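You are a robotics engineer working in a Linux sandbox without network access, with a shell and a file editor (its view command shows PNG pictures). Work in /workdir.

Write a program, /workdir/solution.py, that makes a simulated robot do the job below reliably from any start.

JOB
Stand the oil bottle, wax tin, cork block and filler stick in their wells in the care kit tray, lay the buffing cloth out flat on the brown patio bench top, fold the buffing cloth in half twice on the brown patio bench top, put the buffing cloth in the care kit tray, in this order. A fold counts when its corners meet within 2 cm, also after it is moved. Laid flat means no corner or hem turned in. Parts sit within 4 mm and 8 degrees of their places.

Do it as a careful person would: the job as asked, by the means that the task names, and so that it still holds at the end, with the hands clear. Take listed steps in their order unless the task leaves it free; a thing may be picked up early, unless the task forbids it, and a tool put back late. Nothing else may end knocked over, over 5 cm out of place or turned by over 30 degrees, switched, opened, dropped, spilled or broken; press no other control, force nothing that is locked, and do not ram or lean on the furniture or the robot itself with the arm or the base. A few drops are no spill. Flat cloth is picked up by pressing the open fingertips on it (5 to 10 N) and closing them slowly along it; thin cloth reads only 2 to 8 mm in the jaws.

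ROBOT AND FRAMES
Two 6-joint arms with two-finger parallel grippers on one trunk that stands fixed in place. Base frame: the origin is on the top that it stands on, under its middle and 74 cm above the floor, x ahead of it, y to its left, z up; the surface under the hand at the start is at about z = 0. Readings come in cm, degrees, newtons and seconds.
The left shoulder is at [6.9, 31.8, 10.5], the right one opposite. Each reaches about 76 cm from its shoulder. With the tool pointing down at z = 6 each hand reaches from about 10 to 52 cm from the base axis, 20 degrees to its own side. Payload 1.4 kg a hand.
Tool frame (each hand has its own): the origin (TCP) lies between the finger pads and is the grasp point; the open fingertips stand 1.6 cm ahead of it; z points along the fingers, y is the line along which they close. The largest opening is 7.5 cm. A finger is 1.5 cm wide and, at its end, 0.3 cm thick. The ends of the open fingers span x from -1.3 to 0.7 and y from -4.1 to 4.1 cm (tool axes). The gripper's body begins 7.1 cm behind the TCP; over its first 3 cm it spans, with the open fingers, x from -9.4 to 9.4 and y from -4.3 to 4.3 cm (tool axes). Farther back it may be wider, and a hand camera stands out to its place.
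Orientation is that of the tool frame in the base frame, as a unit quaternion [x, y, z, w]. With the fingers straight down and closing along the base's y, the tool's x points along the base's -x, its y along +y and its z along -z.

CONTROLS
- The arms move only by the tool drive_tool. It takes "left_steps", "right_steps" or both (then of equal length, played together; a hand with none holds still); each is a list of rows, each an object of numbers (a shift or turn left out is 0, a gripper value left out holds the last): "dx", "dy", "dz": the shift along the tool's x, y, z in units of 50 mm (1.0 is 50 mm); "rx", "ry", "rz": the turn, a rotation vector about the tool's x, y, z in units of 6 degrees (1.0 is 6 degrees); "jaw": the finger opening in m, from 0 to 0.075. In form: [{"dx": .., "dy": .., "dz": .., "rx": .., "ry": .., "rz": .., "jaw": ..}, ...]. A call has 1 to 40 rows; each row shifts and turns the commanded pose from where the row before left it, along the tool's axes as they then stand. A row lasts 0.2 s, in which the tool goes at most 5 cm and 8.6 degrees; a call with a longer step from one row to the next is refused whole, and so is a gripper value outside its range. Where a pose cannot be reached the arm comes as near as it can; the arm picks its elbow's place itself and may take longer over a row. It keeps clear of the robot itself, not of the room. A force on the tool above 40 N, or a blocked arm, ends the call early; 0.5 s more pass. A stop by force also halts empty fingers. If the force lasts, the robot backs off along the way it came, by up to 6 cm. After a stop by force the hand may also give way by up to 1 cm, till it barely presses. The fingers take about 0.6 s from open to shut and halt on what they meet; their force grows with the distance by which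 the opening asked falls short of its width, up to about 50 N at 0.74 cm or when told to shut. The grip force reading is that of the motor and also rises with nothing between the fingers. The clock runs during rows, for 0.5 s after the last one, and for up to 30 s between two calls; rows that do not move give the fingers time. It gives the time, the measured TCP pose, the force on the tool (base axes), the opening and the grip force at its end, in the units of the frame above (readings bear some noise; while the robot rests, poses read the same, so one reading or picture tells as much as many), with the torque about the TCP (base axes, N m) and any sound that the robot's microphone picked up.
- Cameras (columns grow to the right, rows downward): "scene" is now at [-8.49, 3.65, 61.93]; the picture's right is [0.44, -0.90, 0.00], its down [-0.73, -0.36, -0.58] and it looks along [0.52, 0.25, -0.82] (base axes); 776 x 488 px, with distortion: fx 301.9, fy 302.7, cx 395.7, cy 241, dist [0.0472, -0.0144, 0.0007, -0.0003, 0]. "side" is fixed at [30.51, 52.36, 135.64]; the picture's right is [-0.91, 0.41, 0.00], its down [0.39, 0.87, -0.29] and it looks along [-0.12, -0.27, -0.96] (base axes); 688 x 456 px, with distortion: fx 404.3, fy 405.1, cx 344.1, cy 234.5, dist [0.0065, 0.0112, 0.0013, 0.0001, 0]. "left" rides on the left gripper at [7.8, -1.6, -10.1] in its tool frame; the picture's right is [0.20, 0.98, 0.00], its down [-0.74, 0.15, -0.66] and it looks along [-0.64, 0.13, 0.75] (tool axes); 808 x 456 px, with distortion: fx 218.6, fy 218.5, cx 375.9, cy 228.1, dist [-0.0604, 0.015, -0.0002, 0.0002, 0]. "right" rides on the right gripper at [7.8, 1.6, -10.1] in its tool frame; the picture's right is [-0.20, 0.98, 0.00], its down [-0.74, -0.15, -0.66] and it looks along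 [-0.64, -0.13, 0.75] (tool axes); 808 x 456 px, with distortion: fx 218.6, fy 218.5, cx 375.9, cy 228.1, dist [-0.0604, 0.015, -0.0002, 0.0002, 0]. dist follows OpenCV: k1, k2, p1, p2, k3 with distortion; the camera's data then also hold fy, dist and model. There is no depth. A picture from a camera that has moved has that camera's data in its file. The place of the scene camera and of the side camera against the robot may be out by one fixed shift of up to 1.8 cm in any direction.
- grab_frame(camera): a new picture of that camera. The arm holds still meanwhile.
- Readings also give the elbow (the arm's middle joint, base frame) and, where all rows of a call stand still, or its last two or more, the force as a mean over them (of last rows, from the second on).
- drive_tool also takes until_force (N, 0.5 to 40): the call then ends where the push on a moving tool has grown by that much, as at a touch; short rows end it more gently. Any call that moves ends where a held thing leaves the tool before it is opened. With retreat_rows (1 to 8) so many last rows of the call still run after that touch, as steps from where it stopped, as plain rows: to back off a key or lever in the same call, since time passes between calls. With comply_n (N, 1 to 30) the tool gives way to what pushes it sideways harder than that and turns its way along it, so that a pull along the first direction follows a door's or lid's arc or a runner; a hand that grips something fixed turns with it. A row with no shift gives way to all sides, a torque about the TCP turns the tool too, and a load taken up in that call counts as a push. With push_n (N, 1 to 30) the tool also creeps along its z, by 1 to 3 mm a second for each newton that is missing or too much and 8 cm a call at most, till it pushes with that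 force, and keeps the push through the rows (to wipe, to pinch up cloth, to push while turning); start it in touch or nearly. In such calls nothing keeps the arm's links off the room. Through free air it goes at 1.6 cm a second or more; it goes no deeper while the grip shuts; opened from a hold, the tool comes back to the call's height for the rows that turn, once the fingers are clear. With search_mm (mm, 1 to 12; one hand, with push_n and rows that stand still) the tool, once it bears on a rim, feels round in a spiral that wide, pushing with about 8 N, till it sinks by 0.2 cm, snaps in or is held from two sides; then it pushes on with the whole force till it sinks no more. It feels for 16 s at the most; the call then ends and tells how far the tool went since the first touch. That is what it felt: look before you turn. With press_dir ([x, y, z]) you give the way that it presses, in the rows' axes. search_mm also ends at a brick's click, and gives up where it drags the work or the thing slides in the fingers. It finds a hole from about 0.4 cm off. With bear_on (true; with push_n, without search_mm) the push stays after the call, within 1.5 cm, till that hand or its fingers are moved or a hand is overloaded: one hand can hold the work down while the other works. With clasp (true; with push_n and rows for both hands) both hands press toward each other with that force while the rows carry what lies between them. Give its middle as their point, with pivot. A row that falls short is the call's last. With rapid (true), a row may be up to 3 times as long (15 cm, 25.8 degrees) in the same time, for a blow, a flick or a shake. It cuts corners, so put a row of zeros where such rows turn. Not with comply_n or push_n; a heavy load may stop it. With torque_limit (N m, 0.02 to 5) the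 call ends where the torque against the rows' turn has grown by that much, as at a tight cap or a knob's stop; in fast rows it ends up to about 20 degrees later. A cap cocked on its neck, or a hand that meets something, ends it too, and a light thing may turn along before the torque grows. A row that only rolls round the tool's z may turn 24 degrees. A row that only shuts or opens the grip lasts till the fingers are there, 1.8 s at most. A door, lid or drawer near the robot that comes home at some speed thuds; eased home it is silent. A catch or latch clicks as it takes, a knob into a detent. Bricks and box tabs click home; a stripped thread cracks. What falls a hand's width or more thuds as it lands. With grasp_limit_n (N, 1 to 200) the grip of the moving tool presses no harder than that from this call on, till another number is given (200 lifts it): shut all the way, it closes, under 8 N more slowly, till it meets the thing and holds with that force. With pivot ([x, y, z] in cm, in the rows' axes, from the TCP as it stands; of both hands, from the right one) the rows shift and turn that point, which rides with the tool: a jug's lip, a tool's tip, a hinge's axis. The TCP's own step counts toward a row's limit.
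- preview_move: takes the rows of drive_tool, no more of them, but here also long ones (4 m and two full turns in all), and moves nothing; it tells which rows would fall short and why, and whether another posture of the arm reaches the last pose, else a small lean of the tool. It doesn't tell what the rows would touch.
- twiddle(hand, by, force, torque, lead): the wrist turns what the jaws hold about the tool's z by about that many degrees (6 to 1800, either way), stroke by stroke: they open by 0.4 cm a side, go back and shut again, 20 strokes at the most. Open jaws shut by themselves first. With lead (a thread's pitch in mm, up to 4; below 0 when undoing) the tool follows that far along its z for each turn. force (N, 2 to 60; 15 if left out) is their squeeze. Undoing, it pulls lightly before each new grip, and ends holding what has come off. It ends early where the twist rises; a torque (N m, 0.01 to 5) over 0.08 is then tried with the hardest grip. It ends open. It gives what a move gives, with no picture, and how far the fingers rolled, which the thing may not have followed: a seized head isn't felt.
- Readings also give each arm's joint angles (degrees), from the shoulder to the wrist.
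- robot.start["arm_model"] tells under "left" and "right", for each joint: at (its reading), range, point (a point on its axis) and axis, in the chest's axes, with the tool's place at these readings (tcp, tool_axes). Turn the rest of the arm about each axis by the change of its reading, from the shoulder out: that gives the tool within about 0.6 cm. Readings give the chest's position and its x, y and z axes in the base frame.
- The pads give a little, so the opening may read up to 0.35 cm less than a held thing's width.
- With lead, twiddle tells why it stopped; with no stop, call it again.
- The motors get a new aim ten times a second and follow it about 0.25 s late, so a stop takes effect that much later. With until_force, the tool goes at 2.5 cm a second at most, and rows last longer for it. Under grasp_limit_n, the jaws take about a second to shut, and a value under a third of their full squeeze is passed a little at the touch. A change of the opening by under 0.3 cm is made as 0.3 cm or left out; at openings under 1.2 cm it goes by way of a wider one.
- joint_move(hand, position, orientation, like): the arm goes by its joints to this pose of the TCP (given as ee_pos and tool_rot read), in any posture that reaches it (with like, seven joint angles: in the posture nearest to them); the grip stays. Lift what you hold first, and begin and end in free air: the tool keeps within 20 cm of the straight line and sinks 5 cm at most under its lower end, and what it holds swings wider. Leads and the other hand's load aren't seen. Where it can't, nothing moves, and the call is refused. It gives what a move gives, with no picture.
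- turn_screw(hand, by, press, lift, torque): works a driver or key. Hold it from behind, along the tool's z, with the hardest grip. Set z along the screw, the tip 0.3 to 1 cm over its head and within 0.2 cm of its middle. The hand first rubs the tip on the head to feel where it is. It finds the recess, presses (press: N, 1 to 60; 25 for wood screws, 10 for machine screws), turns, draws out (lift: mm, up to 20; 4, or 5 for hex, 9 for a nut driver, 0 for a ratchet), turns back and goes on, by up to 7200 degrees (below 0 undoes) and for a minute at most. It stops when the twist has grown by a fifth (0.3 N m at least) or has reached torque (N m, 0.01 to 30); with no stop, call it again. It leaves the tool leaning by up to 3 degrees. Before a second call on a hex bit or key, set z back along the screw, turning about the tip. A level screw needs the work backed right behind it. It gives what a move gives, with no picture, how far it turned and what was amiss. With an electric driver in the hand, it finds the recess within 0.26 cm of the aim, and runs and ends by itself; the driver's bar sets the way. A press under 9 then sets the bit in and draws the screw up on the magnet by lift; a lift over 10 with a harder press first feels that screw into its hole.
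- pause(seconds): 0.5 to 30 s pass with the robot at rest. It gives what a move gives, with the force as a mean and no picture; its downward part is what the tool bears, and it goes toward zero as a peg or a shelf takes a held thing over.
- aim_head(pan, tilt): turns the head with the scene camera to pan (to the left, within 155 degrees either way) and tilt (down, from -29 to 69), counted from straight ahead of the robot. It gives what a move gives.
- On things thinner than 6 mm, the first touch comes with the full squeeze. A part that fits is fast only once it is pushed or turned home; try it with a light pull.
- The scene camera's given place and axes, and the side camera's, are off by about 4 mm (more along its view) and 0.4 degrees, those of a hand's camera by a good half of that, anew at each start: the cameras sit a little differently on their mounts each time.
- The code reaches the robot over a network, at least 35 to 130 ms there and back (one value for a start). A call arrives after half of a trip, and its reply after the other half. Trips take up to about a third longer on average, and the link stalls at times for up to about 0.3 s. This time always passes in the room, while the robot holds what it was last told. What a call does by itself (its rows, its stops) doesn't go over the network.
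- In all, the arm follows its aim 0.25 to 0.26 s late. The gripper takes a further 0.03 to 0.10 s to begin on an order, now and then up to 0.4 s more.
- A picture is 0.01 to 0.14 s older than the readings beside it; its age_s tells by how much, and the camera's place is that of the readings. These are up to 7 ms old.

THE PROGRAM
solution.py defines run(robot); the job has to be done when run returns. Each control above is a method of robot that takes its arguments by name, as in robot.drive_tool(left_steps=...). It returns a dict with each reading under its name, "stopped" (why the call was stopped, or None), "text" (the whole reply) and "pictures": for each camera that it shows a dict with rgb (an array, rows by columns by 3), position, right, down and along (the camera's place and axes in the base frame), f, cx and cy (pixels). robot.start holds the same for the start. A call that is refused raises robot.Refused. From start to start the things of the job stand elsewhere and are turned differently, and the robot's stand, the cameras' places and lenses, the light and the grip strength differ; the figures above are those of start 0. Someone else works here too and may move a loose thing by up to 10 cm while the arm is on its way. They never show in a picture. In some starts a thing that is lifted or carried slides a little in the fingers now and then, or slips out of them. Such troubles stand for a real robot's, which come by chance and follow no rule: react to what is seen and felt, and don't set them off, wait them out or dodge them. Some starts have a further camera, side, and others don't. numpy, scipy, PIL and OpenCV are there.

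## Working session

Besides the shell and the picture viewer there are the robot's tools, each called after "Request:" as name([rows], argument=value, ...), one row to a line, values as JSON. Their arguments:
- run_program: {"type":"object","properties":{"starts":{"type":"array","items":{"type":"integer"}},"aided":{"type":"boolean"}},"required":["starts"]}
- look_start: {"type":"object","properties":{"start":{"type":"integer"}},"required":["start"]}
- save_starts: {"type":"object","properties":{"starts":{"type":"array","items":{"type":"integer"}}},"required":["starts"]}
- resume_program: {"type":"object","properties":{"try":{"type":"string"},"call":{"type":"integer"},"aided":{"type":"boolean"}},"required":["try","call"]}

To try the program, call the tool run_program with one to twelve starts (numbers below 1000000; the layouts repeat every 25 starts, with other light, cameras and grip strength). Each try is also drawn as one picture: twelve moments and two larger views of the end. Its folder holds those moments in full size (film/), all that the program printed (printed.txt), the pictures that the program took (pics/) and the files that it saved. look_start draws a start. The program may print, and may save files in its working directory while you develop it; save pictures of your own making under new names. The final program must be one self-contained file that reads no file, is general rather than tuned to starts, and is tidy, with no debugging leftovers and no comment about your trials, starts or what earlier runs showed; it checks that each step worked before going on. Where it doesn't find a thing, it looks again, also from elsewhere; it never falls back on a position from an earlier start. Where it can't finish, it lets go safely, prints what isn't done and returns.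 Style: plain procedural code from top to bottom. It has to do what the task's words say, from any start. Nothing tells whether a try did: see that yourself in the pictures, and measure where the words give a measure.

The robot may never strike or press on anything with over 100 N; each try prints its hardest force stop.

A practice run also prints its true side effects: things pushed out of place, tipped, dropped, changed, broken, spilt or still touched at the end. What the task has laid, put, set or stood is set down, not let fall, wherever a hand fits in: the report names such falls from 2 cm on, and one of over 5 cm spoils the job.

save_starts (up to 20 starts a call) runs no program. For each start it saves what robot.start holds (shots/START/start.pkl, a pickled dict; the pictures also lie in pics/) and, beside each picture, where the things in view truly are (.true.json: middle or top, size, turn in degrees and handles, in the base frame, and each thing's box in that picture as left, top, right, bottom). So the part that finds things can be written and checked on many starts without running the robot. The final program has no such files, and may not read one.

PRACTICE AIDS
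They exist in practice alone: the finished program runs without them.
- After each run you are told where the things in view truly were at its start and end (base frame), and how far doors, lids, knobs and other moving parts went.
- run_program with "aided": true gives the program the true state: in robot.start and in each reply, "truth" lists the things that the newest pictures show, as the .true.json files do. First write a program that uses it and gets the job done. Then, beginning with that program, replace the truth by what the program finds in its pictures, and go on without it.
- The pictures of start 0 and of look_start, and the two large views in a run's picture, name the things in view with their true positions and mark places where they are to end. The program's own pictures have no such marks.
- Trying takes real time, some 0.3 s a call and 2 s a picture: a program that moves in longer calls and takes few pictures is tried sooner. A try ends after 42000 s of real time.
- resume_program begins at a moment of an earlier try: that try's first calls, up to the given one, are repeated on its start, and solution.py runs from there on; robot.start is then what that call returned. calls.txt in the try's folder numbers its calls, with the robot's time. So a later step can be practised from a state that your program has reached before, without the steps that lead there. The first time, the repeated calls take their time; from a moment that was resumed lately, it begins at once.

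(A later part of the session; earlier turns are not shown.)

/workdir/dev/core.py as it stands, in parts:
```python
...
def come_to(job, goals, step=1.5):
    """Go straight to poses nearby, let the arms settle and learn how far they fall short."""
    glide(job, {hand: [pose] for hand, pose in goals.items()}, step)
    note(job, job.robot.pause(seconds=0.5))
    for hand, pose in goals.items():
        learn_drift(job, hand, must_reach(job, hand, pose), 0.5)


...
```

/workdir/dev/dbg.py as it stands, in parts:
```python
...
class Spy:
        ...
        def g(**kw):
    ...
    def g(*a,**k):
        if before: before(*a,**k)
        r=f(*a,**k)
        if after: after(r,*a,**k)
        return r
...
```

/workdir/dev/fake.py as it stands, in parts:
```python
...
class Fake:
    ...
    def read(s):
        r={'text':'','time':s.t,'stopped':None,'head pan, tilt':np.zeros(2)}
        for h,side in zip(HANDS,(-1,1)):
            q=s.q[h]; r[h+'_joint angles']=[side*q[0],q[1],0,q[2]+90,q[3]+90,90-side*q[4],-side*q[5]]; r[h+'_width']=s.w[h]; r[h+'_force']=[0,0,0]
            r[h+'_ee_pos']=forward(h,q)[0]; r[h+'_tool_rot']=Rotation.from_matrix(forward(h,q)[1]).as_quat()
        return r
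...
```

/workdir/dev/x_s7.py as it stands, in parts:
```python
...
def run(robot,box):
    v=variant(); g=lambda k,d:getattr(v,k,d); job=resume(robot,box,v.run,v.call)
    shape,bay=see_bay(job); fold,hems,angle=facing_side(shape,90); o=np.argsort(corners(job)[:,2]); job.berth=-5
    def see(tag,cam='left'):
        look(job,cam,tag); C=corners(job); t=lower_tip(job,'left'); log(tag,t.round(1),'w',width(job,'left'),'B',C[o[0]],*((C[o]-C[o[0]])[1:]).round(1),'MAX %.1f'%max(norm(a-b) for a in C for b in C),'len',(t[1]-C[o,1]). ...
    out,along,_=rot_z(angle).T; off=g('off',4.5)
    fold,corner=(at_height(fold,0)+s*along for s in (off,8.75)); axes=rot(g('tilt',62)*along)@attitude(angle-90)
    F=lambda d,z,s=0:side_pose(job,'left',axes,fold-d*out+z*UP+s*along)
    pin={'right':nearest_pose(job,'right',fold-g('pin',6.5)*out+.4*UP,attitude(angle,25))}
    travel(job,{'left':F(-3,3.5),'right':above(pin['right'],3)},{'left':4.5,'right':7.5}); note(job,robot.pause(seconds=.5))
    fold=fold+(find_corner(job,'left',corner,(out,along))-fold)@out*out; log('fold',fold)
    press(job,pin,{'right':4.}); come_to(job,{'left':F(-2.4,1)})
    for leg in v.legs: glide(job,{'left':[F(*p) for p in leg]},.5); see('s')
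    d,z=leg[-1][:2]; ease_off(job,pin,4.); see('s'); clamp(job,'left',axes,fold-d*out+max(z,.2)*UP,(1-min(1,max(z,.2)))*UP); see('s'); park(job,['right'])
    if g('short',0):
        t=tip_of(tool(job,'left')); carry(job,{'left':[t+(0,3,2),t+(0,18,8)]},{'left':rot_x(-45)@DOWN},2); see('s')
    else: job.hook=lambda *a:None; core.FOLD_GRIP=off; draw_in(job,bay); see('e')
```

```bash
cd /workdir/dev; cat src/74_flatten.py src/76_fold.py
```

```text
# --------------------------------------------------------------------------- laying the cloth out


def left_lane(job):
    """The y along which the left hand works beside the tray."""
    return min(place_points(job.tray, box_corners((-16.5, 16.5), (-12.8, 12.8), (0,)))[:, 1].min() - 6, -3.0)


def hem_place(job, hand, outward, apart):
    """Where a hand ends up that lays the cloth inward, or outward as far as the left arm reaches."""
    lane = left_lane(job)
    far = ARM_BASE["left"][0] + math.sqrt(56.5 ** 2 - min(45.0, ARM_BASE["left"][1] - lane) ** 2)
    return np.array((far if outward else 21.5, lane - apart * (hand == "right")))


def draw_out(job, shape):
    """Lift the cloth by an outlying tip and draw it out along the bench; gives the way that its tail points."""
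    options = []
    for tip, hand in itertools.product(shape.outline[sharp_corners(shape.outline, 150)], HANDS):
        yaw = bearing(hand, tip) + wrap(heading(tip - shape.middle) - bearing(hand, tip), 180)
        cost, pose = pinch_near(job, hand, shape, tip, yaw, 1.6, {skew: abs(skew) / 30 for skew in range(-75, 76, 25)})
        options.append((cost - norm(tip - shape.middle) + 4 * (hand == "left"), hand, pose))
    _, hand, pose = min(options, key=lambda option: option[0], default=(0, None, None))
    if not pose:
        raise Trouble("the cloth is out of reach")
    take(job, shape, {hand: pose}, aim=False)
    head = np.array((20, -22) if hand == "left" else (24, -36))
    way, landing = head - (53, left_lane(job) - 1), landing_pose(job, hand, head, bearing(hand, head))
    start, finish = bearing(hand, pose[0]), lay_start(landing, way, 47)
    carry(job, {hand: [at_height(tip_of(pose), 20), round_base(hand, 29, start, 55)]}, {hand: attitude(start, 20)}, 3.5)
    arc = [easy_pose(job, hand, round_base(hand, 28, angle, 56), pitch=60) for angle in np.linspace(start, bearing(hand, finish), 4)[1:]]
    follow(job, joint_paths(job, {hand: arc}))
    carry(job, {hand: [finish]}, {hand: landing[1]})
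    note(job, job.robot.pause(seconds=2))
    draw_down(job, {hand: landing}, way, 47)
    let_go(job, [hand])
    return -unit(way)


def skew_costs(job):
    """For each hand and way of laying, the drawback of each turn of the jaws against the hem: askew they hold badly,
    and one that the arm can't keep till the end twists the corner."""
    costs = {}
    for hand, outward in itertools.product(HANDS, (True, False)):
        skews = np.arange(-105 if hand == "left" else -45, 106, 15)
        kept = np.array([skew for skew in skews if pinch_pose(job, hand, hem_place(job, hand, outward, 31), skew)] + [360])
        costs[hand, outward] = {skew: 1.2 * abs(math.sin(math.radians(2 * skew))) + abs(skew) / 150 + np.abs(kept - skew).min() / 14
                                for skew in skews}
    return costs


def landing_poses(job, plan, apart):
    return {hand: landing_pose(job, hand, hem_place(job, hand, plan.outward, apart), yaw_of(plan.spots[hand]) - plan.yaw) for hand in HANDS}


def plan_lay(job, shape, ends, skews):
    """How the left and the right hand take the cloth at two points of its outline and which way they lay it, or None."""
    yaw = wrap(heading(ends[0] - ends[1]) - 90)
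    outward = (shape.middle - ends[0]) @ direction(yaw) < 0
    if abs(yaw) > 120:
        return None
    costs, poses = zip(*(pinch_near(job, hand, shape, end, yaw, 1.2, skews[hand, outward]) for hand, end in zip(HANDS, ends)))
    if not all(poses):
        return None
    plan = SimpleNamespace(cost=sum(costs) + (not outward), spots=dict(zip(HANDS, poses)), yaw=yaw, outward=outward, ends=ends)
    landings = landing_poses(job, plan, max(norm(tip_of(poses[0]) - tip_of(poses[1])), 17))
    gaps = [arm_gap(job, {hand: must_reach(job, hand, raised(job, hand, pose, height)) for hand, pose in spots.items()})
            for spots, height in ((plan.spots, 0), (plan.spots, 13), (landings, 0))]
    return plan if min(gaps) > 3 else None


def choose_hold(job, shape, trail):
    """The plan to lift the cloth by a corner that has trailed, and as much of a hem beside it as lies open; or None."""
    edge, holds, best = shape.outline, [], (-math.inf, None)
    corners, skews = sharp_corners(edge, 135), skew_costs(job)
    for first, way in itertools.product(corners, (1, -1)):
        lag = (edge[corners] @ trail).max() - edge[first] @ trail
        for end, bow, at_corner in stretches(edge, corners, first, way):
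            length = norm(end - edge[first])
            merit = min(length, CLOTH_SIDE) - 1.2 * max(0, lag - 2) - 2.5 * max(0, bow - 0.9 - 0.04 * length) + 5 * (at_corner and length > 31)
            holds += [(merit + 4 * (length < 31), (edge[first], end)), (merit, (end, edge[first]))]
    for merit, ends in sorted(holds, key=lambda hold: -hold[0]):
        plan = plan_lay(job, shape, ends, skews) if merit - 6 > max(best[0], -5) else None
        if plan and merit - plan.cost > best[0]:
            best = merit - plan.cost, plan
    job.trace("hold", round(best[0], 1))
    return best[1]


def hands_apart(job):
    return norm(tip_of(tool(job, "left")) - tip_of(tool(job, "right")))


def stretch(job):
    """Draw the right hand away till the taut cloth holds it back; gives the distance between the hands."""
    tip, apart = tip_of(tool(job, "right")), hands_apart(job)
    for extra in np.arange(1.5, 1.25 * CLOTH_SIDE - apart, 1.5):
        carry(job, {"right": [tip - (0, extra, 0)]})
        if apart + extra - hands_apart(job) > 1.3:
            break
    return hands_apart(job)


def lay_out(job, shape, plan):
    """Lift the cloth with both hands, stretch it and draw it down on the bench; gives the way that its tail points."""
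    take(job, shape, plan.spots)
    start, height, swing, profile = (24, 33, 11, SWOOP) if plan.outward else (job.edge + 1.5, 36.5, 0, DRAG)
    way = np.array([hem_place(job, "left", plan.outward, 0)[0] - start, 0])
    spots, routes = landing_poses(job, plan, max(hands_apart(job) - 1, 17)), {}
    carry(job, {hand: [at_height(tip_of(tool(job, hand)), 13)] for hand in HANDS})
    for hand in HANDS:
        first, last = tip_of(tool(job, hand)), lay_start(spots[hand], way, height, swing)
        routes[hand] = [at_height((first + last) / 2, 27), last]
    carry(job, routes, {hand: spots[hand][1] for hand in HANDS})
    spots = landing_poses(job, plan, stretch(job) - 0.3)
    job.trace("apart", round(hands_apart(job), 1), [(round(wrap(yaw_of(plan.spots[h]) - plan.yaw)), round(yaw_of(spots[h]))) for h in HANDS])
    draw_down(job, spots, way, height, swing, profile)
    bear_down(job, spots, dict.fromkeys(HANDS, 3.0), (0.8, 0.3), (0.2, 0.5, 0.8, 1))
    # The inner fingers stay put while the outer ones spread the corners.
    spread = {hand: spots[hand][1][:2, 1] * np.clip(spots[hand][1][:2, 1] @ (2 * np.sign(way[0]), side), -2.4, 2.4)
              for hand, side in zip(HANDS, (1.2, -2.4))}
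    stroke(job, spots, spread, dict.fromkeys(HANDS, np.linspace(1.3, PINCH_OPENING + 0.5, 5)))
    return -unit(way)


def draw_square(job, shape, quad):
    """Press on the flat cloth near both ends of its shorter diagonal, and draw these apart."""
    first = int(quad.shear > 0)
    ends = dict(zip(HANDS, quad.corners[first::2]))
    ways = {hand: unit(end - shape.middle) for hand, end in ends.items()}
    spots = {hand: landing_pose(job, hand, end - 7 * ways[hand], bearing(hand, end)) for hand, end in ends.items()}
    hover(job, None, spots, 1.3)
    wanted = hands_apart(job) + 0.7 * abs(quad.shear) + 0.5
    press(job, spots, dict.fromkeys(HANDS, 2.5))
    for extra in np.arange(0.5, 4.2, 0.3):
        job.trace("  pull", round(extra, 1), round(hands_apart(job) - wanted, 2))
        if hands_apart(job) > wanted:
            break
        follow(job, {hand: [must_reach(job, hand, nearest_pose(job, hand, tip_of(pose) + at_height(extra * ways[hand], 0.1), pose[1], job.q[hand]))]
                     for hand, pose in spots.items()}, forces=dict.fromkeys(HANDS, [2.5]))
    carry(job, {hand: [tip_of(tool(job, hand)) + 5 * UP] for hand in HANDS}, step=2)


def turn_round(job, shape, turn, radius):
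    """Turn the cloth where it lies, by two fingertips so far from its middle."""
    touch = radius * direction(90 - turn / 2)
    slide(job, shape.middle, np.array([job.edge - 26, left_lane(job) - 19]), turn, {"left": touch, "right": -touch}, 0, 5.0)


def hold_other_hem(job, shape):
    """Turn the spread cloth till a side hem faces the robot, and the worse of the near corners has gone to the far side.

    Gives its shape then, and the plan to lay it by that hem or None.
    """
    quad = four_sides(shape)
    angle = facing_side(shape, 90 if quad.gaps[2] - quad.gaps[1] + (quad.sides[0] - quad.sides[2]) / 2 > 0.8 else -90)[2]
    for _ in range(4):
        turn = np.clip(1.15 * wrap(180 - angle), -65, 65)
        turn_round(job, shape, turn, 12)
        shape = see_cloth(job)
        job.hook("turned", shape)
        angle = facing_side(shape, angle + 0.75 * turn)[2]
        ends = [shape.outline[np.argmax(shape.outline @ direction(angle + side))] for side in (-45, 45)]
        plan = plan_lay(job, shape, ends, skew_costs(job)) if abs(wrap(180 - angle)) < 38 else None
        if plan:
            return shape, plan
    return shape, choose_hold(job, shape, direction(angle))


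def spread_square(shape):
    """The quadrilateral of a cloth that is spread out with no corner or hem turned in, else None."""
    quad = four_sides(shape) if shape.cover > 0.97 else None
    return quad if quad and 33.6 < quad.sides.min() and quad.sides.max() < 38 and quad.gaps.max() < CORNER_GAP else None


def lay_flat(job):
    """Lift and lay the cloth, each time by corners that trailed the time before, till it is seen to lie flat and square.

    A corner or hem that is tucked under is made to trail over the bench's edge, which hooks it out.
    """
    trail, smoothed, best, stalls = np.zeros(2), 0, 0.0, 0
    for _ in range(60):
        try:
            shape = see_cloth(job)
            job.hook("flat", shape)
            best, stalls = (shape.cover, 0) if shape.cover > best + 0.03 else (best, stalls + 1)
            quad = spread_square(shape)
            if quad and shape.cover > 0.99 and quad.sides.min() > 34.2 and abs(quad.shear) < 0.5 + 0.15 * smoothed:
                return shape
            if quad and smoothed < 3:
                smoothed += 1
                draw_square(job, shape, quad)
                continue
            if trail[0] > 0.95 and shape.cover > 0.86:
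                trail = -trail
                shape, plan = hold_other_hem(job, shape)
            elif stalls >= 3 and 0.42 < shape.cover < 0.86:
                trail, best = np.zeros(2), 0.0
                job.trace("turn round")
                turn_round(job, shape, -80, 9)
                continue
            else:
                plan = choose_hold(job, shape, trail) if shape.middle[1] < 25 else None
            if plan:
                job.trace("lay", np.array(plan.ends).round().tolist(), round(plan.yaw), plan.outward)
            trail = lay_out(job, shape, plan) if plan else draw_out(job, shape)
            smoothed, job.failed_spots = 0, []
        except Trouble as trouble:
            job.trace("TROUBLE", trouble)
            put_cloth_down(job)
    raise Trouble("the cloth doesn't come to lie flat")
# --------------------------------------------------------------------------- the first fold


def facing_side(shape, angle):
    """The middle of a four-sided shape's side that faces most nearly a heading, that of the side opposite, and
    the heading which the first one faces."""
    corners = four_sides(shape).corners
    middles = (corners + np.roll(corners, -1, 0)) / 2
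    side = np.argmax([unit(middles[k] - middles[k - 2]) @ direction(angle) for k in range(4)])
    return middles[side], middles[side - 2], heading(middles[side] - middles[side - 2])


def smooth_corner(job, shape, corner, sides):
    """Stroke a corner of the flat cloth outward and press it down; its two edges face these ways."""
    def poses(corner, yaw):
        return [nearest_pose(job, "right", corner - back * out + z * UP, attitude(yaw)) for back, z in ((4, 0.9), (1.4, 0.65), (0.4, 0))]

    out = unit(sum(sides))
    yaw = max(range(-60, 61, 15), key=lambda yaw: min(2, clearance(job, "right", poses(corner, yaw), 0).min()) - abs(direction(yaw) @ out[:2]))
    hover(job, shape, {"right": above(poses(corner, yaw)[0], -1)}, 0)
    start, halfway, end = poses(find_corner(job, "right", corner, sides), yaw)
    if clearance(job, "right", [start, halfway, end], 0).min() > 1:
        come_to(job, {"right": start})
        glide(job, {"right": [halfway, above(end, 0.3)]}, 0.5)
        bear_down(job, {"right": end}, {"right": 3.0}, shares=(0.3, 0.7, *[1] * 8))
        job.hook("ear")
        ease_off(job, {"right": end}, 3.0)


def centre_on(job, shape, spots, line, opening):
    """Hover over poses on a line across the cloth; gives them shifted to where it reaches equally far on both sides."""
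    hover(job, shape, spots, opening)
    centred = {}
    for hand, (position, axes) in spots.items():
        left, right = cloth_reach(job, hand, line)
        across = at_height(direction(line + 90), 0)
        shift = (tip_of(tool(job, hand)) - tip_of(spots[hand])) @ across + (left - right) / 2
        job.trace("  centre", hand, round(left, 1), round(right, 1), round(shift, 1))
        centred[hand] = position + across * shift * (abs(shift) < 1.2 and abs(left + right - CLOTH_SIDE) < 2), axes
    job.hook("centred")
    return centred


def check_halves(job, line):
    """The cloth has to slope down from the fingers equally far on both sides of a line."""
    note(job, job.robot.pause(seconds=0.5))
    reach = np.array([cloth_reach(job, hand, line) for hand in HANDS])
    job.trace("  tent", reach.round(1).tolist())
    job.hook("tent")
    if np.abs(reach[:, 0] - reach[:, 1] - 0.1).max() > 1.25:
        raise Trouble("the cloth isn't held by its middle")


def drape(job, spots, line):
    """Lift the cloth by the line between two pinches till its halves hang together beyond the bench's edge, and draw it in."""
    first, apart = tip_of(spots["left"])[:2], norm((tip_of(spots["left"]) - tip_of(spots["right"]))[:2])
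    edge, lane = job.edge, left_lane(job)

    def move(stops):
        routes = {hand: [] for hand in HANDS}
        for (point, z, share), hand in itertools.product(stops, HANDS):
            angle = line + share * (-89 - line)
            tip = at_height(point + (hand == "right") * (apart + 0.3 + 0.7 * share) * direction(angle), z)
            axes = rot(at_height(30 * share * direction(angle), 0)) @ rot_z(angle - line) @ spots[hand][1]
            routes[hand].append(nearest_pose(job, hand, tip, axes, job.q[hand]))
        follow(job, joint_paths(job, routes, 2))

    if not all(holds_cloth(job, hand) for hand in HANDS):
        raise Trouble("the fingers don't get hold of the cloth's middle")
    move([(first, 7, 0)])
    check_halves(job, line)
    move([(first + way * ((46, lane) - first), z, share) for way, z, share in ((0, 11, 0.2), (0.1, 15, 0.5), (0.3, 19, 0.8), (1, 20, 1))])
    move([((edge + 4.5, lane + 2), 20, 1)])
    note(job, job.robot.pause(seconds=1))
    job.hook("hang")
    move([((edge + 4.5, lane + 1), 13, 1)] + [((x, lane), z, 1) for x, z in ((edge + 1.5, 9), (edge - 4, 9.5), (edge - 21, 9), (29, 4.5))])
    set_jaws(job, dict.fromkeys(HANDS, [PINCH_OPENING]))
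    carry(job, {hand: [tip_of(tool(job, hand)) + (0, side, 5), tip_of(tool(job, hand)) + (3, 4 * side, 9)]
                for hand, side in zip(HANDS, (1, -1))}, step=2)


def see_fold(job, length, excess=2.2, gap=2.5):
    """Look at the folded cloth, which has to be a rectangle of that length, without layers that stand out."""
    shape = see_cloth(job)
    job.hook("fold", shape)
    quad = four_sides(shape)
    off = np.sort(quad.sides) - (FOLDED_SIDE, FOLDED_SIDE, length, length)
    if off.min() < -5 or off.max() > excess or quad.gaps.max() > gap:
        raise Trouble("the fold has come out askew")
    return shape


def fold_once(job, shape):
    """Fold the flat cloth by the middles of its side hems; the fold ends up towards the robot."""
    for _ in range(4):
        left, right, angle = facing_side(shape, 90)
        line = angle - 180
        spots = {"left": pinch_pose(job, "left", left + 1.6 * direction(line), line),
                 "right": pinch_pose(job, "right", right - 1.6 * direction(line), angle)}
        if all(spots.values()):
            break
        way = np.array([job.edge - 24, left_lane(job) - 15]) - shape.middle
        slide(job, shape.middle, shape.middle + way + unit(way), -wrap(angle, 90),
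              {hand: 9 * unit(way) + side * 9 * direction(angle) for hand, side in zip(HANDS, (1, -1))}, 0, 4.0)
        shape = see_cloth(job)
        job.hook("moved", shape)
    else:
        raise Trouble("the cloth is out of reach")
    # From the robot's side it doesn't show whether the far corners stand up.
    corners = np.c_[four_sides(shape).corners, np.zeros(4)]
    for k in (0, 3):
        smooth_corner(job, shape, corners[k], [unit(corners[k] - corners[k - step]) for step in (1, 3)])
    spots = centre_on(job, shape, spots, line, RIDGE_OPENING)
    pinch(job, spots)
    drape(job, spots, line)
    return see_fold(job, CLOTH_SIDE + 0.7)


def slide(job, start, goal, turn, touches, opening, force):
    """Press fingertips on the cloth at these offsets from a point, and slide that to a goal with a turn.

    The hands draw apart a little on the way, which keeps the cloth taut.
    """
    def pose(hand, yaw, pitch, share, z=0.1):
        point = start + share * (goal - start) + rot_z(share * turn)[:2, :2] @ touches[hand] * (1 + 0.1 * share ** 0.7)
        axes = attitude(yaw + (share - 0.5) * turn)
        return nearest_pose(job, hand, at_height(point, z), rot(-pitch * rot_z(bearing(hand, point))[:, 1]) @ axes)

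    def options(hand):
        for offset, pitch in itertools.product(range(-60, 61, 30), (0, 20)):
            yaw = bearing(hand, tip_of(pose(hand, 0, 0, 0.5))) + offset
            poses = [pose(hand, yaw, pitch, share) for share in (0, 0.5, 1)]
            twist = max(abs(wrap(yaw_of(p) - yaw - share * turn)) for p, share in zip(poses, (-0.5, 0, 0.5)))
            merit = min(3, clearance(job, hand, poses, opening + 1).min()) - twist / 8 - pitch / 60 - abs(offset) / 600
            yield SimpleNamespace(hand=hand, merit=merit, stance=(hand, yaw, pitch), joints=[must_reach(job, hand, p) for p in poses])

    def merit(choice):
        return sum(option.merit for option in choice) + min(
            4, *(arm_gap(job, {**job.q, **{option.hand: option.joints[k] for option in choice}}) for k in range(3)))

    stances = {option.hand: option.stance for option in max(itertools.product(*map(options, touches)), key=merit)}
    shares = eased(max(3, norm(goal - start) + 0.22 * abs(turn)) / 1.5 + 1)
    travel(job, {hand: pose(*stance, 0, 3.5) for hand, stance in stances.items()}, dict.fromkeys(stances, opening))
    press(job, {hand: pose(*stance, 0) for hand, stance in stances.items()}, dict.fromkeys(stances, force))
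    follow(job, {hand: [must_reach(job, hand, pose(*stance, share)) for share in shares] for hand, stance in stances.items()},
           forces=dict.fromkeys(stances, [force] * len(shares)))
    carry(job, {hand: [tip_of(tool(job, hand)) + 6 * UP] for hand in stances}, step=2)
```

```bash
cd /workdir/dev; cat src/78_flip.py src/50_looking.py; cat sv2.py; cat ed.py
```

```text
# --------------------------------------------------------------------------- the second fold


def turn_strip(job, shape):
    """Slide the halved cloth round till it lies lengthwise between the arms, with its fold to the left."""
    fold, hems, angle = facing_side(shape, 180)
    for _ in range(5):
        middle, turn = (fold + hems) / 2, wrap(89 - angle)
        # The far end may hang over the bench's edge, where it doesn't show.
        middle[0] += max(0, CLOTH_SIDE + 0.4 - np.sort(four_sides(shape).sides)[2:].mean()) / 2
        if abs(turn) < 6 and np.all(np.abs(STRIP_PLACE - middle) < (1.6, 2.2)):
            return shape
        slack = (0.6 if abs(turn) > 20 else 1.5) * unit(STRIP_PLACE - middle)
        slide(job, middle, STRIP_PLACE + slack, turn + np.clip(turn, -3, 3),
              {hand: 3 * direction(angle) + 12 * direction(angle + side) for hand, side in zip(HANDS, (-90, 90))}, 0, 5.0)
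        shape = see_fold(job, CLOTH_SIDE + 0.7)
        fold, hems, angle = facing_side(shape, 115)
    raise Trouble("the halved cloth doesn't turn as it should")


def strip_layout(shape):
    """The turned strip's axes, and its corners at the fold and at the open side, the nearer one first."""
    angle, corners = facing_side(shape, 90)[2], np.c_[four_sides(shape).corners, np.zeros(4)]
    along, across, _ = rot_z(angle - 90).T
    closed, open_ = ([corners[np.argmax(corners @ (end + side))] - 0.25 * (end + side) for end in (-along, along)] for side in (across, -across))
    closed, open_ = ((near, near + CLOTH_SIDE * unit(far - near)) for near, far in (closed, open_))
    return SimpleNamespace(angle=angle, along=along, across=across, closed=closed, open=open_)


def side_pose(job, hand, wanted, tip, opening=SIDE_OPENING):
    """A hand on its side, as near as it gets to the wanted axes, with its lower fingertip at a point."""
    axes = wanted
    for _ in range(2):
        position, axes = nearest_pose(job, hand, tip + (opening / 2 + 0.3) * axes[:, 1] * np.sign(axes[2, 1]), wanted, job.q[hand])
    return position, axes


def lower_tip(job, hand):
    pose = tool(job, hand)
    return tip_of(pose) - (width(job, hand) / 2 + 0.3) * pose[1][:, 1] * np.sign(pose[1][2, 1])


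def clamp(job, hand, axes, tip, shift):
    """Shut a hand that lies on its side, while its lower fingertip goes from a point by a shift."""
    shares = np.linspace(0, 1, 9)[1:]
    follow(job, {hand: [must_reach(job, hand, side_pose(job, hand, axes, tip + share * shift, SIDE_OPENING * (1 - share))) for share in shares]},
           {hand: np.maximum(SIDE_OPENING * (1.125 - shares), 1.3)})
    set_jaws(job, {hand: [0]}, grasp_limit_n=200)


def find_arch(job, strip, guess):
    """Where the open side's hems stand off the bench, and how high, as the right hand sees it with its lower fingertip down."""
    view, tip = look(job, "right"), lower_tip(job, "right")
    yellow, offsets, steps = cloth_hue(view), np.arange(-4, 4.5, 0.1), np.arange(0, 4, 0.04)

    def distances(start, way):
        hits = sample(yellow, project(view, start + offsets[:, None, None] * strip.along + steps[:-1, None] * way)) > 0.5
        return steps[np.argmax(np.c_[hits, np.ones(len(offsets))], axis=1)]

    hem = tip + (0.6 + np.percentile(distances(tip + 0.6 * strip.across, strip.across)[15:-15], 30)) * strip.across
    heights = ndimage.white_tophat(distances(hem - 0.6 * UP, UP), 35, mode="nearest")
    heights = ndimage.uniform_filter1d(np.minimum(heights, 0.7), 17) * (np.abs(offsets - (guess - tip) @ strip.along) < 2)
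    return hem + offsets[heights.argmax()] * strip.along, heights.max()


def take_open_corner(job, shape, strip):
    """Take both layers of the near open corner by their faces; gives how far the cloth's end stands out from the fingers.

    The left hand gathers them into an arch, under which the right hand slips its lower finger; sliding that
    towards the corner takes out the slack.
    """
    def arch_pose(corner):
        return tip_pose(corner + 7 * along + 2.8 * across, attitude(strip.angle - 180, 38))

    def finger_at(tip):
        return side_pose(job, "right", axes, tip)

    def overhang():
        return (lower_tip(job, "right") - find_corner(job, "right", corner, (-along, -across))) @ along

    along, across, corner = strip.along, strip.across, strip.open[0]
    hem, inward, axes = corner + 6.6 * along, across - 0.4 * along, rot(66 * along) @ attitude(strip.angle - 90) @ rot_y(-2)
    travel(job, {"left": above(arch_pose(corner), 3), "right": finger_at(hem - 4 * across + 4 * UP)},
           {"left": ARCH_OPENING, "right": SIDE_OPENING})
    note(job, job.robot.pause(seconds=0.5))
    aim_by_cloth(job, "right", shape)
    corner = corner + (find_corner(job, "left", corner, (-across, -along)) - corner) @ along * along
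    come_to(job, {"right": finger_at(hem - 3 * across + UP)})
    glide(job, {"right": [finger_at(hem - 2.4 * across - UP)]}, 0.6)
    for attempt in range(4):
        spots, opening = {"left": arch_pose(corner + attempt * (0.15 * along - 0.3 * across))}, ARCH_OPENING + 0.3 * attempt
        press(job, spots, {"left": LAYERS_FORCE})
        set_jaws(job, {"left": [opening - 1.8]}, grasp_limit_n=200)
        mouth, height = find_arch(job, strip, hem + 0.4 * along)
        job.trace("  arch", ((mouth - hem) @ np.c_[along, across, UP]).round(2), round(height, 2))
        job.hook("open")
        if height > 0.35:
            break
        set_jaws(job, {"left": [opening - 1, opening, opening + 0.3]})
        ease_off(job, spots, LAYERS_FORCE)
    else:
        raise Trouble("the open side doesn't come off the bench")
    mouth = at_height(mouth - 0.2 * along, mouth[2] - 0.3)
    for depth in (-1.4, -0.8, -0.3):
        come_to(job, {"right": finger_at(mouth + depth * inward)})
    glide(job, {"right": [finger_at(mouth + 1.6 * inward + 0.15 * UP)]}, 0.4)
    job.hook("in")
    ease_off(job, spots, LAYERS_FORCE)
    deep = mouth + 2.2 * inward + 0.3 * UP
    glide(job, {"right": [finger_at(deep)]}, 0.5)
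    excess = min(overhang() - 2.3, deep[0] - 24.5)
    job.trace("  excess", round(excess, 2))
    deep = deep - excess * along
    glide(job, {"right": [finger_at(deep)]}, 0.5)
    job.hook("deep")
    beyond = overhang() - lower_tip(job, "right") @ along
    clamp(job, "right", axes, deep, 1.2 * UP + across)
    beyond += lower_tip(job, "right") @ along
    job.trace("  overhang", round(beyond, 2))
    job.hook("shut")
    return beyond


def scoop(job, pose, inward):
    """Press the left fingertips down, one on the cloth and one beside it; the first stays put while the other sweeps the edge up to it."""
    opening, shares = width(job, "left"), np.r_[np.linspace(0, 1, 5), 1]
    press(job, {"left": pose}, {"left": SCOOP_FORCE})
    follow(job, {"left": [must_reach(job, "left", (pose[0] + 0.1 * UP + share * opening / 2 * inward, pose[1])) for share in shares[1:]]},
           {"left": opening * (1 - shares[:-1])}, {"left": [SCOOP_FORCE] * 5}, grasp_limit_n=200)


def take_closed_corner(job, strip):
    """Scoop up the strip's near end with the left hand, next to the fold."""
    def spot(corner, opening):
        return tip_pose(corner + (opening / 2 - 0.6) * strip.along - strip.across, rot(-5 * strip.across) @ attitude(strip.angle - 180, 16))

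    corner = strip.closed[0]
    for opening in (3.9, 4.2, 4.5, 4.8):
        follow(job, joint_paths(job, {"left": [nudge(spot(corner, opening), (*(3.5 * UP - 3 * strip.across), 0, 0, 0))]}), {"left": opening})
        note(job, job.robot.pause(seconds=0.5))
        corner = find_corner(job, "left", corner, (strip.across, -strip.along))
        scoop(job, spot(corner, opening), strip.along)
        job.hook("lshut")
        if holds_cloth(job, "left"):
            return
        let_go(job, ["left"], 1.5, 4)
    raise Trouble("the fingers don't get hold of the halved cloth's end")


def wrist_pose(job, hand, tip, wrist):
    """The pose with the fingertips at a point and the wrist's three joints at these angles."""
    arm = least_squares(lambda arm: tip_of(true_pose(job, hand, np.r_[arm, wrist])) - tip, job.q[hand][:3]).x
    return true_pose(job, hand, np.r_[arm, wrist])


def turn_over(job, strip, overhang):
    """Carry the strip's near end over in an arc, turning the right hand with it, and lay its corners on the far ones.

    The first steep lift draws the far end in, within the left hand's reach; that hand swings its camera clear of the bottle.
    """
    along, across = strip.along, strip.across
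    first, wrist = {hand: tip_of(tool(job, hand)) for hand in HANDS}, job.q["right"][3:].copy()
    corners = {"left": strip.closed[1] - 4 * along, "right": strip.open[1] - 4 * along}
    offsets = {"left": -3 * along - 1.6 * across, "right": 3.1 * across - (overhang + 0.2) * along}

    def move(stops):
        routes = {hand: [] for hand in HANDS}
        for way, z, turned in stops:
            way = max(way, (27.5 - first["right"][0]) / 27)
            left, right = (at_height(first[hand] + way * (corners[hand] + offsets[hand] - first[hand]), z) for hand in HANDS)
            axes = attitude(strip.angle - 180 - 33 * min(1, 1.2 * way), 16 * (1 - way))
            routes["left"].append(nearest_pose(job, "left", left - 0.5 * way ** 8 * UP, axes, job.q["left"]))
            routes["right"].append(wrist_pose(job, "right", right, wrist + turned * (np.array([-4, 45 + 48 * (1 - turned), -116]) - wrist)))
        paths = joint_paths(job, routes, 2)
        follow(job, paths)
        for hand in HANDS:
            learn_drift(job, hand, paths[hand][-1], 0.5)
        job.hook("arc")
        if min(width(job, hand) for hand in HANDS) < 0.08:
            raise Trouble("the cloth has slipped out of the fingers")

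    for stops in (((0.05, 4.5, 0.08), (0.06, 9.2, 0.29), (0.08, 12.5, 0.38), (0.4, 11.3, 0.62)), ((0.65, 9.4, 0.8), (0.88, 6.4, 0.95))):
        move(stops)
        shift = find_corner(job, "left", corners["left"], (along, across)) - corners["left"]
        corners = {"left": corners["left"] + shift, "right": find_corner(job, "right", corners["right"] + shift, (along, -across))}
    move([(1, 1.7, 1)])
    # The left hand's fingers sweep their corner out flat while the right hand still holds the cloth.
    set_jaws(job, {"left": [1.6]})
    tip = tip_of(tool(job, "left"))
    carry(job, {"left": [tip + 4 * along + 0.5 * across, tip + 5 * along + across + 3 * UP]}, step=1)
    carry(job, {"left": [tip + 2 * along + across + 9 * UP]}, step=2)
    job.hook("swept")
    set_jaws(job, {"right": [1.4]})
    tip = tip_of(tool(job, "right"))
    follow(job, joint_paths(job, {"right": [wrist_pose(job, "right", tip - back * across + rise * UP, job.q["right"][3:])
                                            for back, rise in ((3.5, 1), (6, 6))]}, 1))
    job.hook("end")
    park(job, ["right"])
    # Should the cloth cling to a finger, it comes off over the bench.
    travel(job, {"left": easy_pose(job, "left", (38, left_lane(job) - 8, 22))}, {"left": 7.5})


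def fold_again(job, shape):
    """Lay the halved cloth's one end on the other; the new fold ends up towards the robot."""
    shape = turn_strip(job, shape)
    strip, job.berth = strip_layout(shape), CLOSE_BERTH
    try:
        overhang = take_open_corner(job, shape, strip)
        take_closed_corner(job, strip)
        turn_over(job, strip, overhang)
    finally:
        job.berth = BERTH
    return see_fold(job, FOLDED_SIDE, 3.0, 2.5)


def fold_cloth(job):
    """Lay the cloth flat and fold it twice; a fold that goes wrong is begun again from the flat cloth."""
    job.edge, job.on_cloth = bench_edge(job), True
    for _ in range(6):
        shape = lay_flat(job)
        try:
            return fold_again(job, fold_once(job, shape))
        except Trouble as trouble:
            job.trace("TROUBLE", trouble)
            problem = trouble
            put_cloth_down(job)
    raise Trouble(problem)
# --------------------------------------------------------------------------- looking and calibrating


def look(job, camera):
    """A new picture, with its camera's pose corrected by the calibration."""
    view = make_view(job.robot.grab_frame(camera=camera)["pictures"][camera])
    if camera in HANDS:
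        q = inverse(camera, compose(view.given, invert(job.mount[camera])))
        view.q = job.q[camera] = job.q[camera] if q is None else q
        view.pose = camera_pose(job, camera, view.q)
        hide_hand(view, job.mount[camera], width(job, camera))
    else:
        view.pose = view.given[0] + job.scene_error[:3], view.given[1] @ rot(job.scene_error[3:])
    return view


def look_towards(job, point):
    """A picture of the scene camera with the head turned to a point."""
    offset = at_height(point, 0) - job.head
    aim = np.array([heading(offset), min(65.0, math.degrees(math.atan2(-offset[2], norm(offset[:2]))))])
    if norm(aim - job.reading["head pan, tilt"]) > 4:
        note(job, job.robot.aim_head(pan=float(aim[0]), tilt=float(aim[1])))
    return look(job, "scene")


def calibrate_scene(job, view):
    """Correct the scene camera's pose by a view of it that has been fitted to the tray."""
    job.scene_error = np.r_[view.pose[0] - view.given[0], rotvec(view.given[1].T @ view.pose[1])]


def calibrate_arm(job, hand, match=None):
    """Fit the arm's errors to all its camera's sightings of the tray, this match being the newest."""
    if match:
        keep = slice(None, None, 1 + len(match.points) // 70)
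        lens = SimpleNamespace(focal=match.view.focal, centre=match.view.centre, dist=match.view.dist)
        job.sightings[hand].append((lens, match.view.q, place_points(job.tray, match.points[keep]),
                                    match.pixels[keep], match.across[keep]))
    home = np.array([0.0, 26.0, -16.0, -10.0, 0.0, 0.0])

    def misfit(errors):
        drift = true_pose(job, hand, home, errors)[0] - forward(hand, home)[0]
        return np.concatenate([errors / ERROR_SPREAD, drift / job.drift_spread] + [
            ((project(lens, points, camera_pose(job, hand, q, errors)) - pixels) * across).sum(1) / 1.2
            for lens, q, points, pixels, across in job.sightings[hand]])

    job.errors[hand] = least_squares(misfit, job.errors[hand], loss="soft_l1", f_scale=2, max_nfev=12).x
    return true_pose(job, hand, home)[0] - forward(hand, home)[0]


def sight_tray(job, hand):
    """Take a picture with a hand's camera and, if it shows the tray well, learn from it."""
    view = look(job, hand)
    expected = view.pose
    if not job.sightings[hand]:
        aim_at_rack(view, job.tray, 45, range(-9, 10, 3))
    match = fit_to_tray(view, job.tray)
    if match and len(match.points) > 150:
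        calibrate_arm(job, hand, match)
    else:
        view.pose, match = expected, None
    return view, match


def calibrate(job):
    """Find the tray, and learn from views of it how far the arms' and cameras' readings are out."""
    for point in ((38, 8), (35, -25), (30, 40), (38, 8)):
        view = look_towards(job, point)
        job.tray = spot_tray(view)
        if job.tray:
            break
    else:
        raise Trouble("the tray isn't in sight")
    for hand in HANDS:
        for offset, pitch, side, roll in CALIBRATION_VIEWS[hand]:
            point = job.tray[0] + offset
            pose = point, rot_z(bearing(hand, point)) @ rot_y(-pitch) @ rot_x(side) @ rot_z(roll) @ DOWN
            if reachable(job, hand, pose):
                travel(job, {hand: pose})
                note(job, job.robot.pause(seconds=0.5))
                sight_tray(job, hand)
        park(job, [hand])
        if len(job.sightings[hand]) < 3:
            raise Trouble(f"the {hand} hand's camera doesn't find the tray")
        if hand == "left":
            shift = at_height(calibrate_arm(job, hand), 0)
            job.tray, job.drift_spread = (job.tray[0] - shift, job.tray[1]), 0.25
            job.sightings[hand] = [(lens, q, points - shift, *rest) for lens, q, points, *rest in job.sightings[hand]]
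            job.errors[hand][6:9] -= shift
            view.pose = view.pose[0] - shift, view.pose[1]
            fit_to_tray(view, job.tray, (0.4, 0.5), (4, 3, 2))
            calibrate_scene(job, view)


def begin(robot):
    """The job's state, as the start gives it."""
    start = robot.start
    job = SimpleNamespace(
        robot=robot, q={}, command={hand: read_pose(start, hand) for hand in HANDS}, tray=None, places={}, failed_spots=[],
        head=np.array(start["pictures"]["scene"]["position"], float), scene_error=np.zeros(6), drift_spread=3.0,
        errors={hand: np.zeros(15) for hand in HANDS}, sightings={hand: [] for hand in HANDS},
        aim=dict.fromkeys(HANDS, np.zeros(3)), on_cloth=False, berth=BERTH,
        load=dict.fromkeys(HANDS, np.zeros((0, 3))),
        mount={hand: compose(invert(read_pose(start, hand)), given_pose(start["pictures"][hand])) for hand in HANDS})
    note(job, start)
    return job


def rise_clear(job):
    """Take both hands straight up, then to their rests."""
    routes = {}
    for hand in HANDS:
        position, axes = tool(job, hand)
        routes[hand] = [within_reach(job, hand, (position + rise * UP, axes)) for rise in (2, 5, 8, 12)]
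    glide(job, routes)
    follow(job, joint_paths(job, {hand: [rest_pose(job, hand)] for hand in HANDS}))
from show import *
ims=[];lab=[]
for r in sys.argv[1].split(','):
    d=glob.glob(f'../runs/{r}*')[0]; job,V=load(d[8:],lambda v:v.tag in('s','e')); os.system(f'grep -E "^(s|e|fold|VARIANT) |FAIL|Error|STOP" {d}/log.txt')
    for k,v in enumerate(V):
        P=true_pose(job,'left',v.q); t=tip_of(P)-(v.reading['left_width']/2+.3)*P[1][:,1]*np.sign(P[1][2,1]); p=project(v,t+(-2,0,.5))
        ims.append(cv2.resize(np.clip(np.rot90(cv2.getRectSubPix(v.rgb,(130,190),tuple(map(float,p))),-1)[...,::-1]*1.3,0,255).astype(np.uint8),None,fx=2,fy=2,interpolation=cv2.INTER_CUBIC)); lab.append(f'{r}.{k}')
mont(ims,5,1,'m1.png',lab)
"""edit helpers"""
def sub(f,a,b):
    f='/workdir/dev/src/'+f if '/' not in f else f
    s=open(f).read(); assert s.count(a)>=1,(f,a); open(f,'w').write(s.replace(a,b))
def span(f,a,b,new):
    """replace from the start of a up to the start of b (None: the end)"""
    f='/workdir/dev/src/'+f if '/' not in f else f
    s=open(f).read(); i=s.index(a); j=s.index(b,i+1) if b else len(s); open(f,'w').write(s[:i]+new+s[j:])
```

```bash
cd /workdir/dev; python3 - <<'E'
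s=open('x_s7.py').read()
s=s.replace("come_to(job,{'left':F(-2.4,1)})","come_to(job,{'left':F(g('d0',-2.4),1)})").replace("for p in leg]},.5)","for p in leg]},g('step',.5))")
open('x_s7.py','w').write(s)
E
cp x_s7.py ../solution.py
cat > queue.txt <<'E'
run='207_start190',call=423,short=1,d0=-3.4,legs=[[(-3,-.5)],[(-1.6,-.5),(1,-.4),(3,-.1)]]
run='207_start190',call=423,short=1,d0=-3.4,step=.3,legs=[[(-3,-.5)],[(-1.6,-.5),(.5,-.4),(2.2,.1)]]
E
python3 sv2.py 209 | head -20; python3 sv2.py 208
```

```text
VARIANT run='207_start190',call=423,short=1,legs=[[(-1.6,-.5)],[(-.5,-.5)],[(.3,-.4)],[(1,-.4)],[(1.7,-.3)],[(2.4,-.2)],[(3,-.1)]]
fold [ 24.79 -16.9    0.  ]
s [ 25.2 -15.3   0.1] w 4.45 B [ 21.2 -33.    0.1] [ 0.3 -0.2  0.1] [-0.5  0.4  0.1] [-0.6  0.2  0.6] MAX 1.1 len [17.7 17.9 17.3 17.5]
s [ 25.3 -16.6   0.1] w 4.45 B [ 21.2 -33.    0.1] [ 0.3 -0.2  0.1] [-0.5  0.4  0.1] [-0.6  0.2  0.6] MAX 1.1 len [16.4 16.6 16.  16.2]
s [ 25.2 -17.3   0.1] w 4.45 B [ 21.2 -33.    0.1] [ 0.3 -0.2  0.1] [-0.5  0.4  0.1] [-0.6  0.2  0.6] MAX 1.1 len [15.7 15.9 15.3 15.5]
s [ 25.2 -17.9   0.1] w 4.45 B [ 21.2 -33.    0.1] [ 0.3 -0.2  0.1] [-0.5  0.4  0.1] [-0.6  0.2  0.6] MAX 1.1 len [15.1 15.3 14.7 14.9]
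s [ 25.2 -18.7   0.1] w 4.45 B [ 21.2 -33.    0.1] [ 0.3 -0.2  0.1] [-0.5  0.4  0.1] [-0.6  0.2  0.6] MAX 1.1 len [14.3 14.5 13.9 14.1]
s [ 25.1 -19.4   0.2] w 4.45 B [ 21.2 -33.    0.1] [ 0.3 -0.2  0.1] [-0.5  0.4  0.1] [-0.6  0.2  0.6] MAX 1.1 len [13.6 13.8 13.2 13.4]
s [ 25.2 -19.9   0.2] w 4.45 B [ 21.2 -33.    0.1] [ 0.3 -0.2  0.1] [-0.5  0.4  0.1] [-0.6  0.2  0.6] MAX 1.1 len [13.1 13.3 12.7 12.9]
s [ 25.2 -20.    0.2] w 4.45 B [ 21.3 -33.    0.1] [ 0.2 -0.2  0.1] [-0.6  0.4  0.1] [-0.7  0.2  0.6] MAX 1.1 len [13.  13.2 12.6 12.8]
s [ 25.  -19.8   0.7] w 0.44 B [ 21.3 -33.    0.1] [ 0.2 -0.3  0.1] [-0.6  0.3  0.1] [-0.7  0.1  0.6] MAX 1.1 len [13.2 13.5 12.9 13.1]
s [25.2 -1.6  8.6] w 0.44 B [ 20.9 -11.5   0.1] [ 0.3 -0.3  0. ] [-0.5  0.1  0.1] [-0.8  0.3  0.3] MAX 1.3 len [ 9.9 10.2  9.8  9.6]
VARIANT run='207_start190',call=423
s [ 25.2 -20.    1.2] w 0.46 B [ 21.4 -33.6   0.1] [ 0.3 -0.2  0.1] [-0.5  0.1  0.1] [-1.2  0.8  0.6] MAX 1.9
s [25.8  0.9  9.5] w 0.44 B [ 22.1 -10.    0.1] [-0.4  1.3  0.2] [-1.1  1.5  0.1] [-1.8  2.2  0.2] MAX 2.8
s [25.7  6.   9.9] w 0.44 B [21.3 -4.2  0.1] [-0.2  1.4  0.2] [-0.9  1.7  0.1] [-1.5  2.5  0.2] MAX 2.9
s [25.4 10.   8.9] w 0.44 B [21.7 -3.4  0.1] [-0.5  2.   0.1] [-1.2  2.3  0.1] [-2.1  3.1  0.8] MAX 3.8
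s [25.4 12.   7.7] w 0.44 B [21.  -1.6  0.1] [-0.3  2.1  0.1] [-1.   2.5  0.3] [-1.9  2.7  1.8] MAX 3.8
s [25.6 13.5  7.1] w 0.44 B [20.6 -0.1  0.1] [-0.3  2.4  1. ] [-1.   2.8  1.4] [-1.8  2.3  3.5] MAX 4.6
s [25.4 14.9  6.3] w 0.44 B [20.   1.4  0.5] [-0.1  1.2  2.5] [-0.9  1.5  2.9] [-1.6  2.6  3.9] MAX 5.0
s [25.4 17.1  5.1] w 0.44 B [20.1  4.9  3.5] [-0.2  0.5 -2.1] [-1.   0.8 -2.5] [-1.6  1.8 -2.1] MAX 3.2
s [25.4 19.   4. ] w 0.44 B [20.4  4.9  3. ] [-0.3  1.5 -1.8] [-1.1  1.8 -2.1] [-1.7  2.9 -1.7] MAX 3.8
s [25.2 21.4  2.7] w 0.44 B [20.4  5.5  0.7] [-0.3  2.5  0.2] [-1.1  2.9  0. ] [-1.7  3.9  0.6] MAX 4.3
s [25.3 22.7  1.8] w 0.48 B [20.5  6.3  0.7] [-0.3  2.5  0.2] [-1.2  2.9  0. ] [-1.8  3.9  0.6] MAX 4.3
e [25.4 24.8  8.8] w 2.17 B [20.5  6.2  0.7] [-0.3  2.6  0.2] [-1.2  2.9  0. ] [-1.8  3.9  0.6] MAX 4.3
```

Request:
resume_program(try="207_start190", call=423, aided=true)

```text
start 190: the program ran to its end; ended at 869 s after 21 calls; force stops 0; side effects: ck cloth is still touched; picture: runs/210_start190/film.png
truly, at the start (base frame, cm): worktop oil bottle middle [53.3, 17.5, 5.2], turned 167.0 degrees; wax tin middle [60.2, 29.5, 1.9], turned -121.0 degrees; cork block middle [54.7, -10.0, 1.9], turned 130.0 degrees; filler stick middle [46.7, -6.7, 3.4], turned -79.0 degrees; buffing cloth middle [8.0, 64.9, 1.9], its own corners [[20.4, 67.6, 0.6], [8.2, 70.4, 0.1], [-4.0, 70.7, 0.1], [2.9, 55.6, 0.1]], 23% lying open; brown patio bench top top [27.0, -15.0, 0.0], turned -90.0 degrees; care kit tray top [28.6, 17.0, 0.6], turned -90.0 degrees; care kit tray middle [32.5, 17.0, 1.8], turned 90.0 degrees
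truly, at the end (base frame, cm): worktop oil bottle middle [44.6, 8.3, 5.8], turned 143.0 degrees; wax tin middle [44.6, 14.9, 2.5], turned -169.0 degrees; cork block middle [44.6, 22.1, 2.5], turned -91.0 degrees; filler stick middle [44.6, 26.9, 4.0], turned -57.0 degrees; buffing cloth middle [28.3, -5.2, 3.6], its own corners [[19.5, -10.9, 0.4], [20.7, -13.1, 0.1], [20.6, -12.0, 0.3], [19.9, -11.6, 0.3]], 20% lying open; brown patio bench top top [27.0, -15.0, 0.0], turned -90.0 degrees; care kit tray top [28.5, 17.0, 0.6], turned -90.0 degrees; care kit carton middle [4.5, -61.0, 5.5], turned 96.0 degrees; care kit tray middle [32.5, 17.0, 1.8], turned 90.0 degrees
```

Request:
resume_program(try="207_start190", call=423, aided=true)

```text
start 190: the program ran to its end; ended at 870 s after 21 calls; force stops 0; side effects: ck cloth is still touched; picture: runs/211_start190/film.png
truly, at the start (base frame, cm): worktop oil bottle middle [53.3, 17.5, 5.2], turned 167.0 degrees; wax tin middle [60.2, 29.5, 1.9], turned -121.0 degrees; cork block middle [54.7, -10.0, 1.9], turned 130.0 degrees; filler stick middle [46.7, -6.7, 3.4], turned -79.0 degrees; buffing cloth middle [8.0, 64.9, 1.9], its own corners [[20.4, 67.6, 0.6], [8.2, 70.4, 0.1], [-4.0, 70.7, 0.1], [2.9, 55.6, 0.1]], 23% lying open; brown patio bench top top [27.0, -15.0, 0.0], turned -90.0 degrees; care kit tray top [28.6, 17.0, 0.6], turned -90.0 degrees; care kit tray middle [32.5, 17.0, 1.8], turned 90.0 degrees
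truly, at the end (base frame, cm): worktop oil bottle middle [44.6, 8.3, 5.8], turned 143.0 degrees; wax tin middle [44.6, 14.9, 2.5], turned -169.0 degrees; cork block middle [44.6, 22.1, 2.5], turned -91.0 degrees; filler stick middle [44.6, 26.9, 4.0], turned -57.0 degrees; buffing cloth middle [27.7, -5.0, 3.6], its own corners [[18.5, -10.1, 0.5], [19.9, -12.6, 0.1], [20.0, -12.6, 0.3], [18.9, -10.6, 0.1]], 20% lying open; brown patio bench top top [27.0, -15.0, 0.0], turned -90.0 degrees; care kit tray top [28.5, 17.0, 0.6], turned -90.0 degrees; care kit carton middle [4.5, -61.0, 5.5], turned 96.0 degrees; care kit tray middle [32.5, 17.0, 1.8], turned 90.0 degrees
```

```bash
cd /workdir/dev; python3 sv2.py 210,211
```

```text
VARIANT run='207_start190',call=423,short=1,d0=-3.4,legs=[[(-3,-.5)],[(-1.6,-.5),(1,-.4),(3,-.1)]]
fold [ 24.8  -16.84   0.  ]
s [ 25.2 -13.9   0. ] w 4.44 B [ 21.3 -32.9   0.1] [ 0.2 -0.3  0.1] [-0.6  0.3  0.1] [-0.7  0.1  0.6] MAX 1.1 len [19.  19.3 18.7 18.9]
s [ 25.5 -19.6   0.1] w 4.45 B [ 21.2 -32.9   0.1] [ 0.3 -0.2  0.1] [-0.5  0.3  0.1] [-0.6  0.1  0.5] MAX 1.0 len [13.3 13.5 13.  13.2]
s [ 25.5 -19.7   0.1] w 4.45 B [ 21.3 -33.    0.1] [ 0.2 -0.2  0.1] [-0.6  0.2  0.1] [-0.7  0.1  0.5] MAX 1.0 len [13.3 13.5 13.1 13.2]
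s [ 25.2 -19.8   1. ] w 0.42 B [ 21.3 -33.2   0.1] [0.1 0.1 0.2] [-0.6  0.3  0.2] [-1.1  0.6  0.5] MAX 1.3 len [13.4 13.3 13.1 12.8]
s [25.5 -1.8  8.9] w 0.31 B [ 20.7 -13.1   0.1] [-0.1  1.1  0.2] [-0.8  1.5  0.2] [-1.2  2.2  0.3] MAX 2.5 len [11.3 10.2  9.8  9.1]
VARIANT run='207_start190',call=423,short=1,d0=-3.4,step=.3,legs=[[(-3,-.5)],[(-1.6,-.5),(.5,-.4),(2.2,.1)]]
fold [ 24.79 -16.9    0.  ]
s [ 25.1 -13.9   0. ] w 4.45 B [ 21.3 -33.    0.1] [ 0.2 -0.2  0.1] [-0.6  0.4  0.1] [-0.7  0.2  0.6] MAX 1.1 len [19.1 19.3 18.7 18.9]
s [ 25.2 -19.    0.4] w 4.45 B [ 21.3 -32.9   0.1] [ 0.2 -0.3  0.1] [-0.6  0.3  0.1] [-0.7  0.1  0.5] MAX 1.1 len [13.9 14.2 13.6 13.8]
s [ 25.3 -19.1   0.5] w 4.45 B [ 21.3 -33.    0.1] [ 0.2 -0.2  0.1] [-0.6  0.3  0.1] [-0.7  0.2  0.5] MAX 1.1 len [13.9 14.1 13.6 13.7]
s [ 25.1 -19.2   1.4] w 0.41 B [ 21.2 -33.2   0.1] [ 0.3 -0.2  0.1] [-0.6  0.2  0.1] [-1.   0.4  0.4] MAX 1.5 len [14.  14.2 13.8 13.6]
s [25.2 -1.2  9.6] w 0.31 B [ 19.9 -12.6   0.1] [0.1 0.  0.2] [-1.   1.9  0. ] [-1.4  2.5  0.4] MAX 2.9 len [11.4 11.4  9.5  8.9]
```

```bash
cd /workdir/dev; python3 sv2.py 209,210,211 >/dev/null
```

```text
(no output)
```

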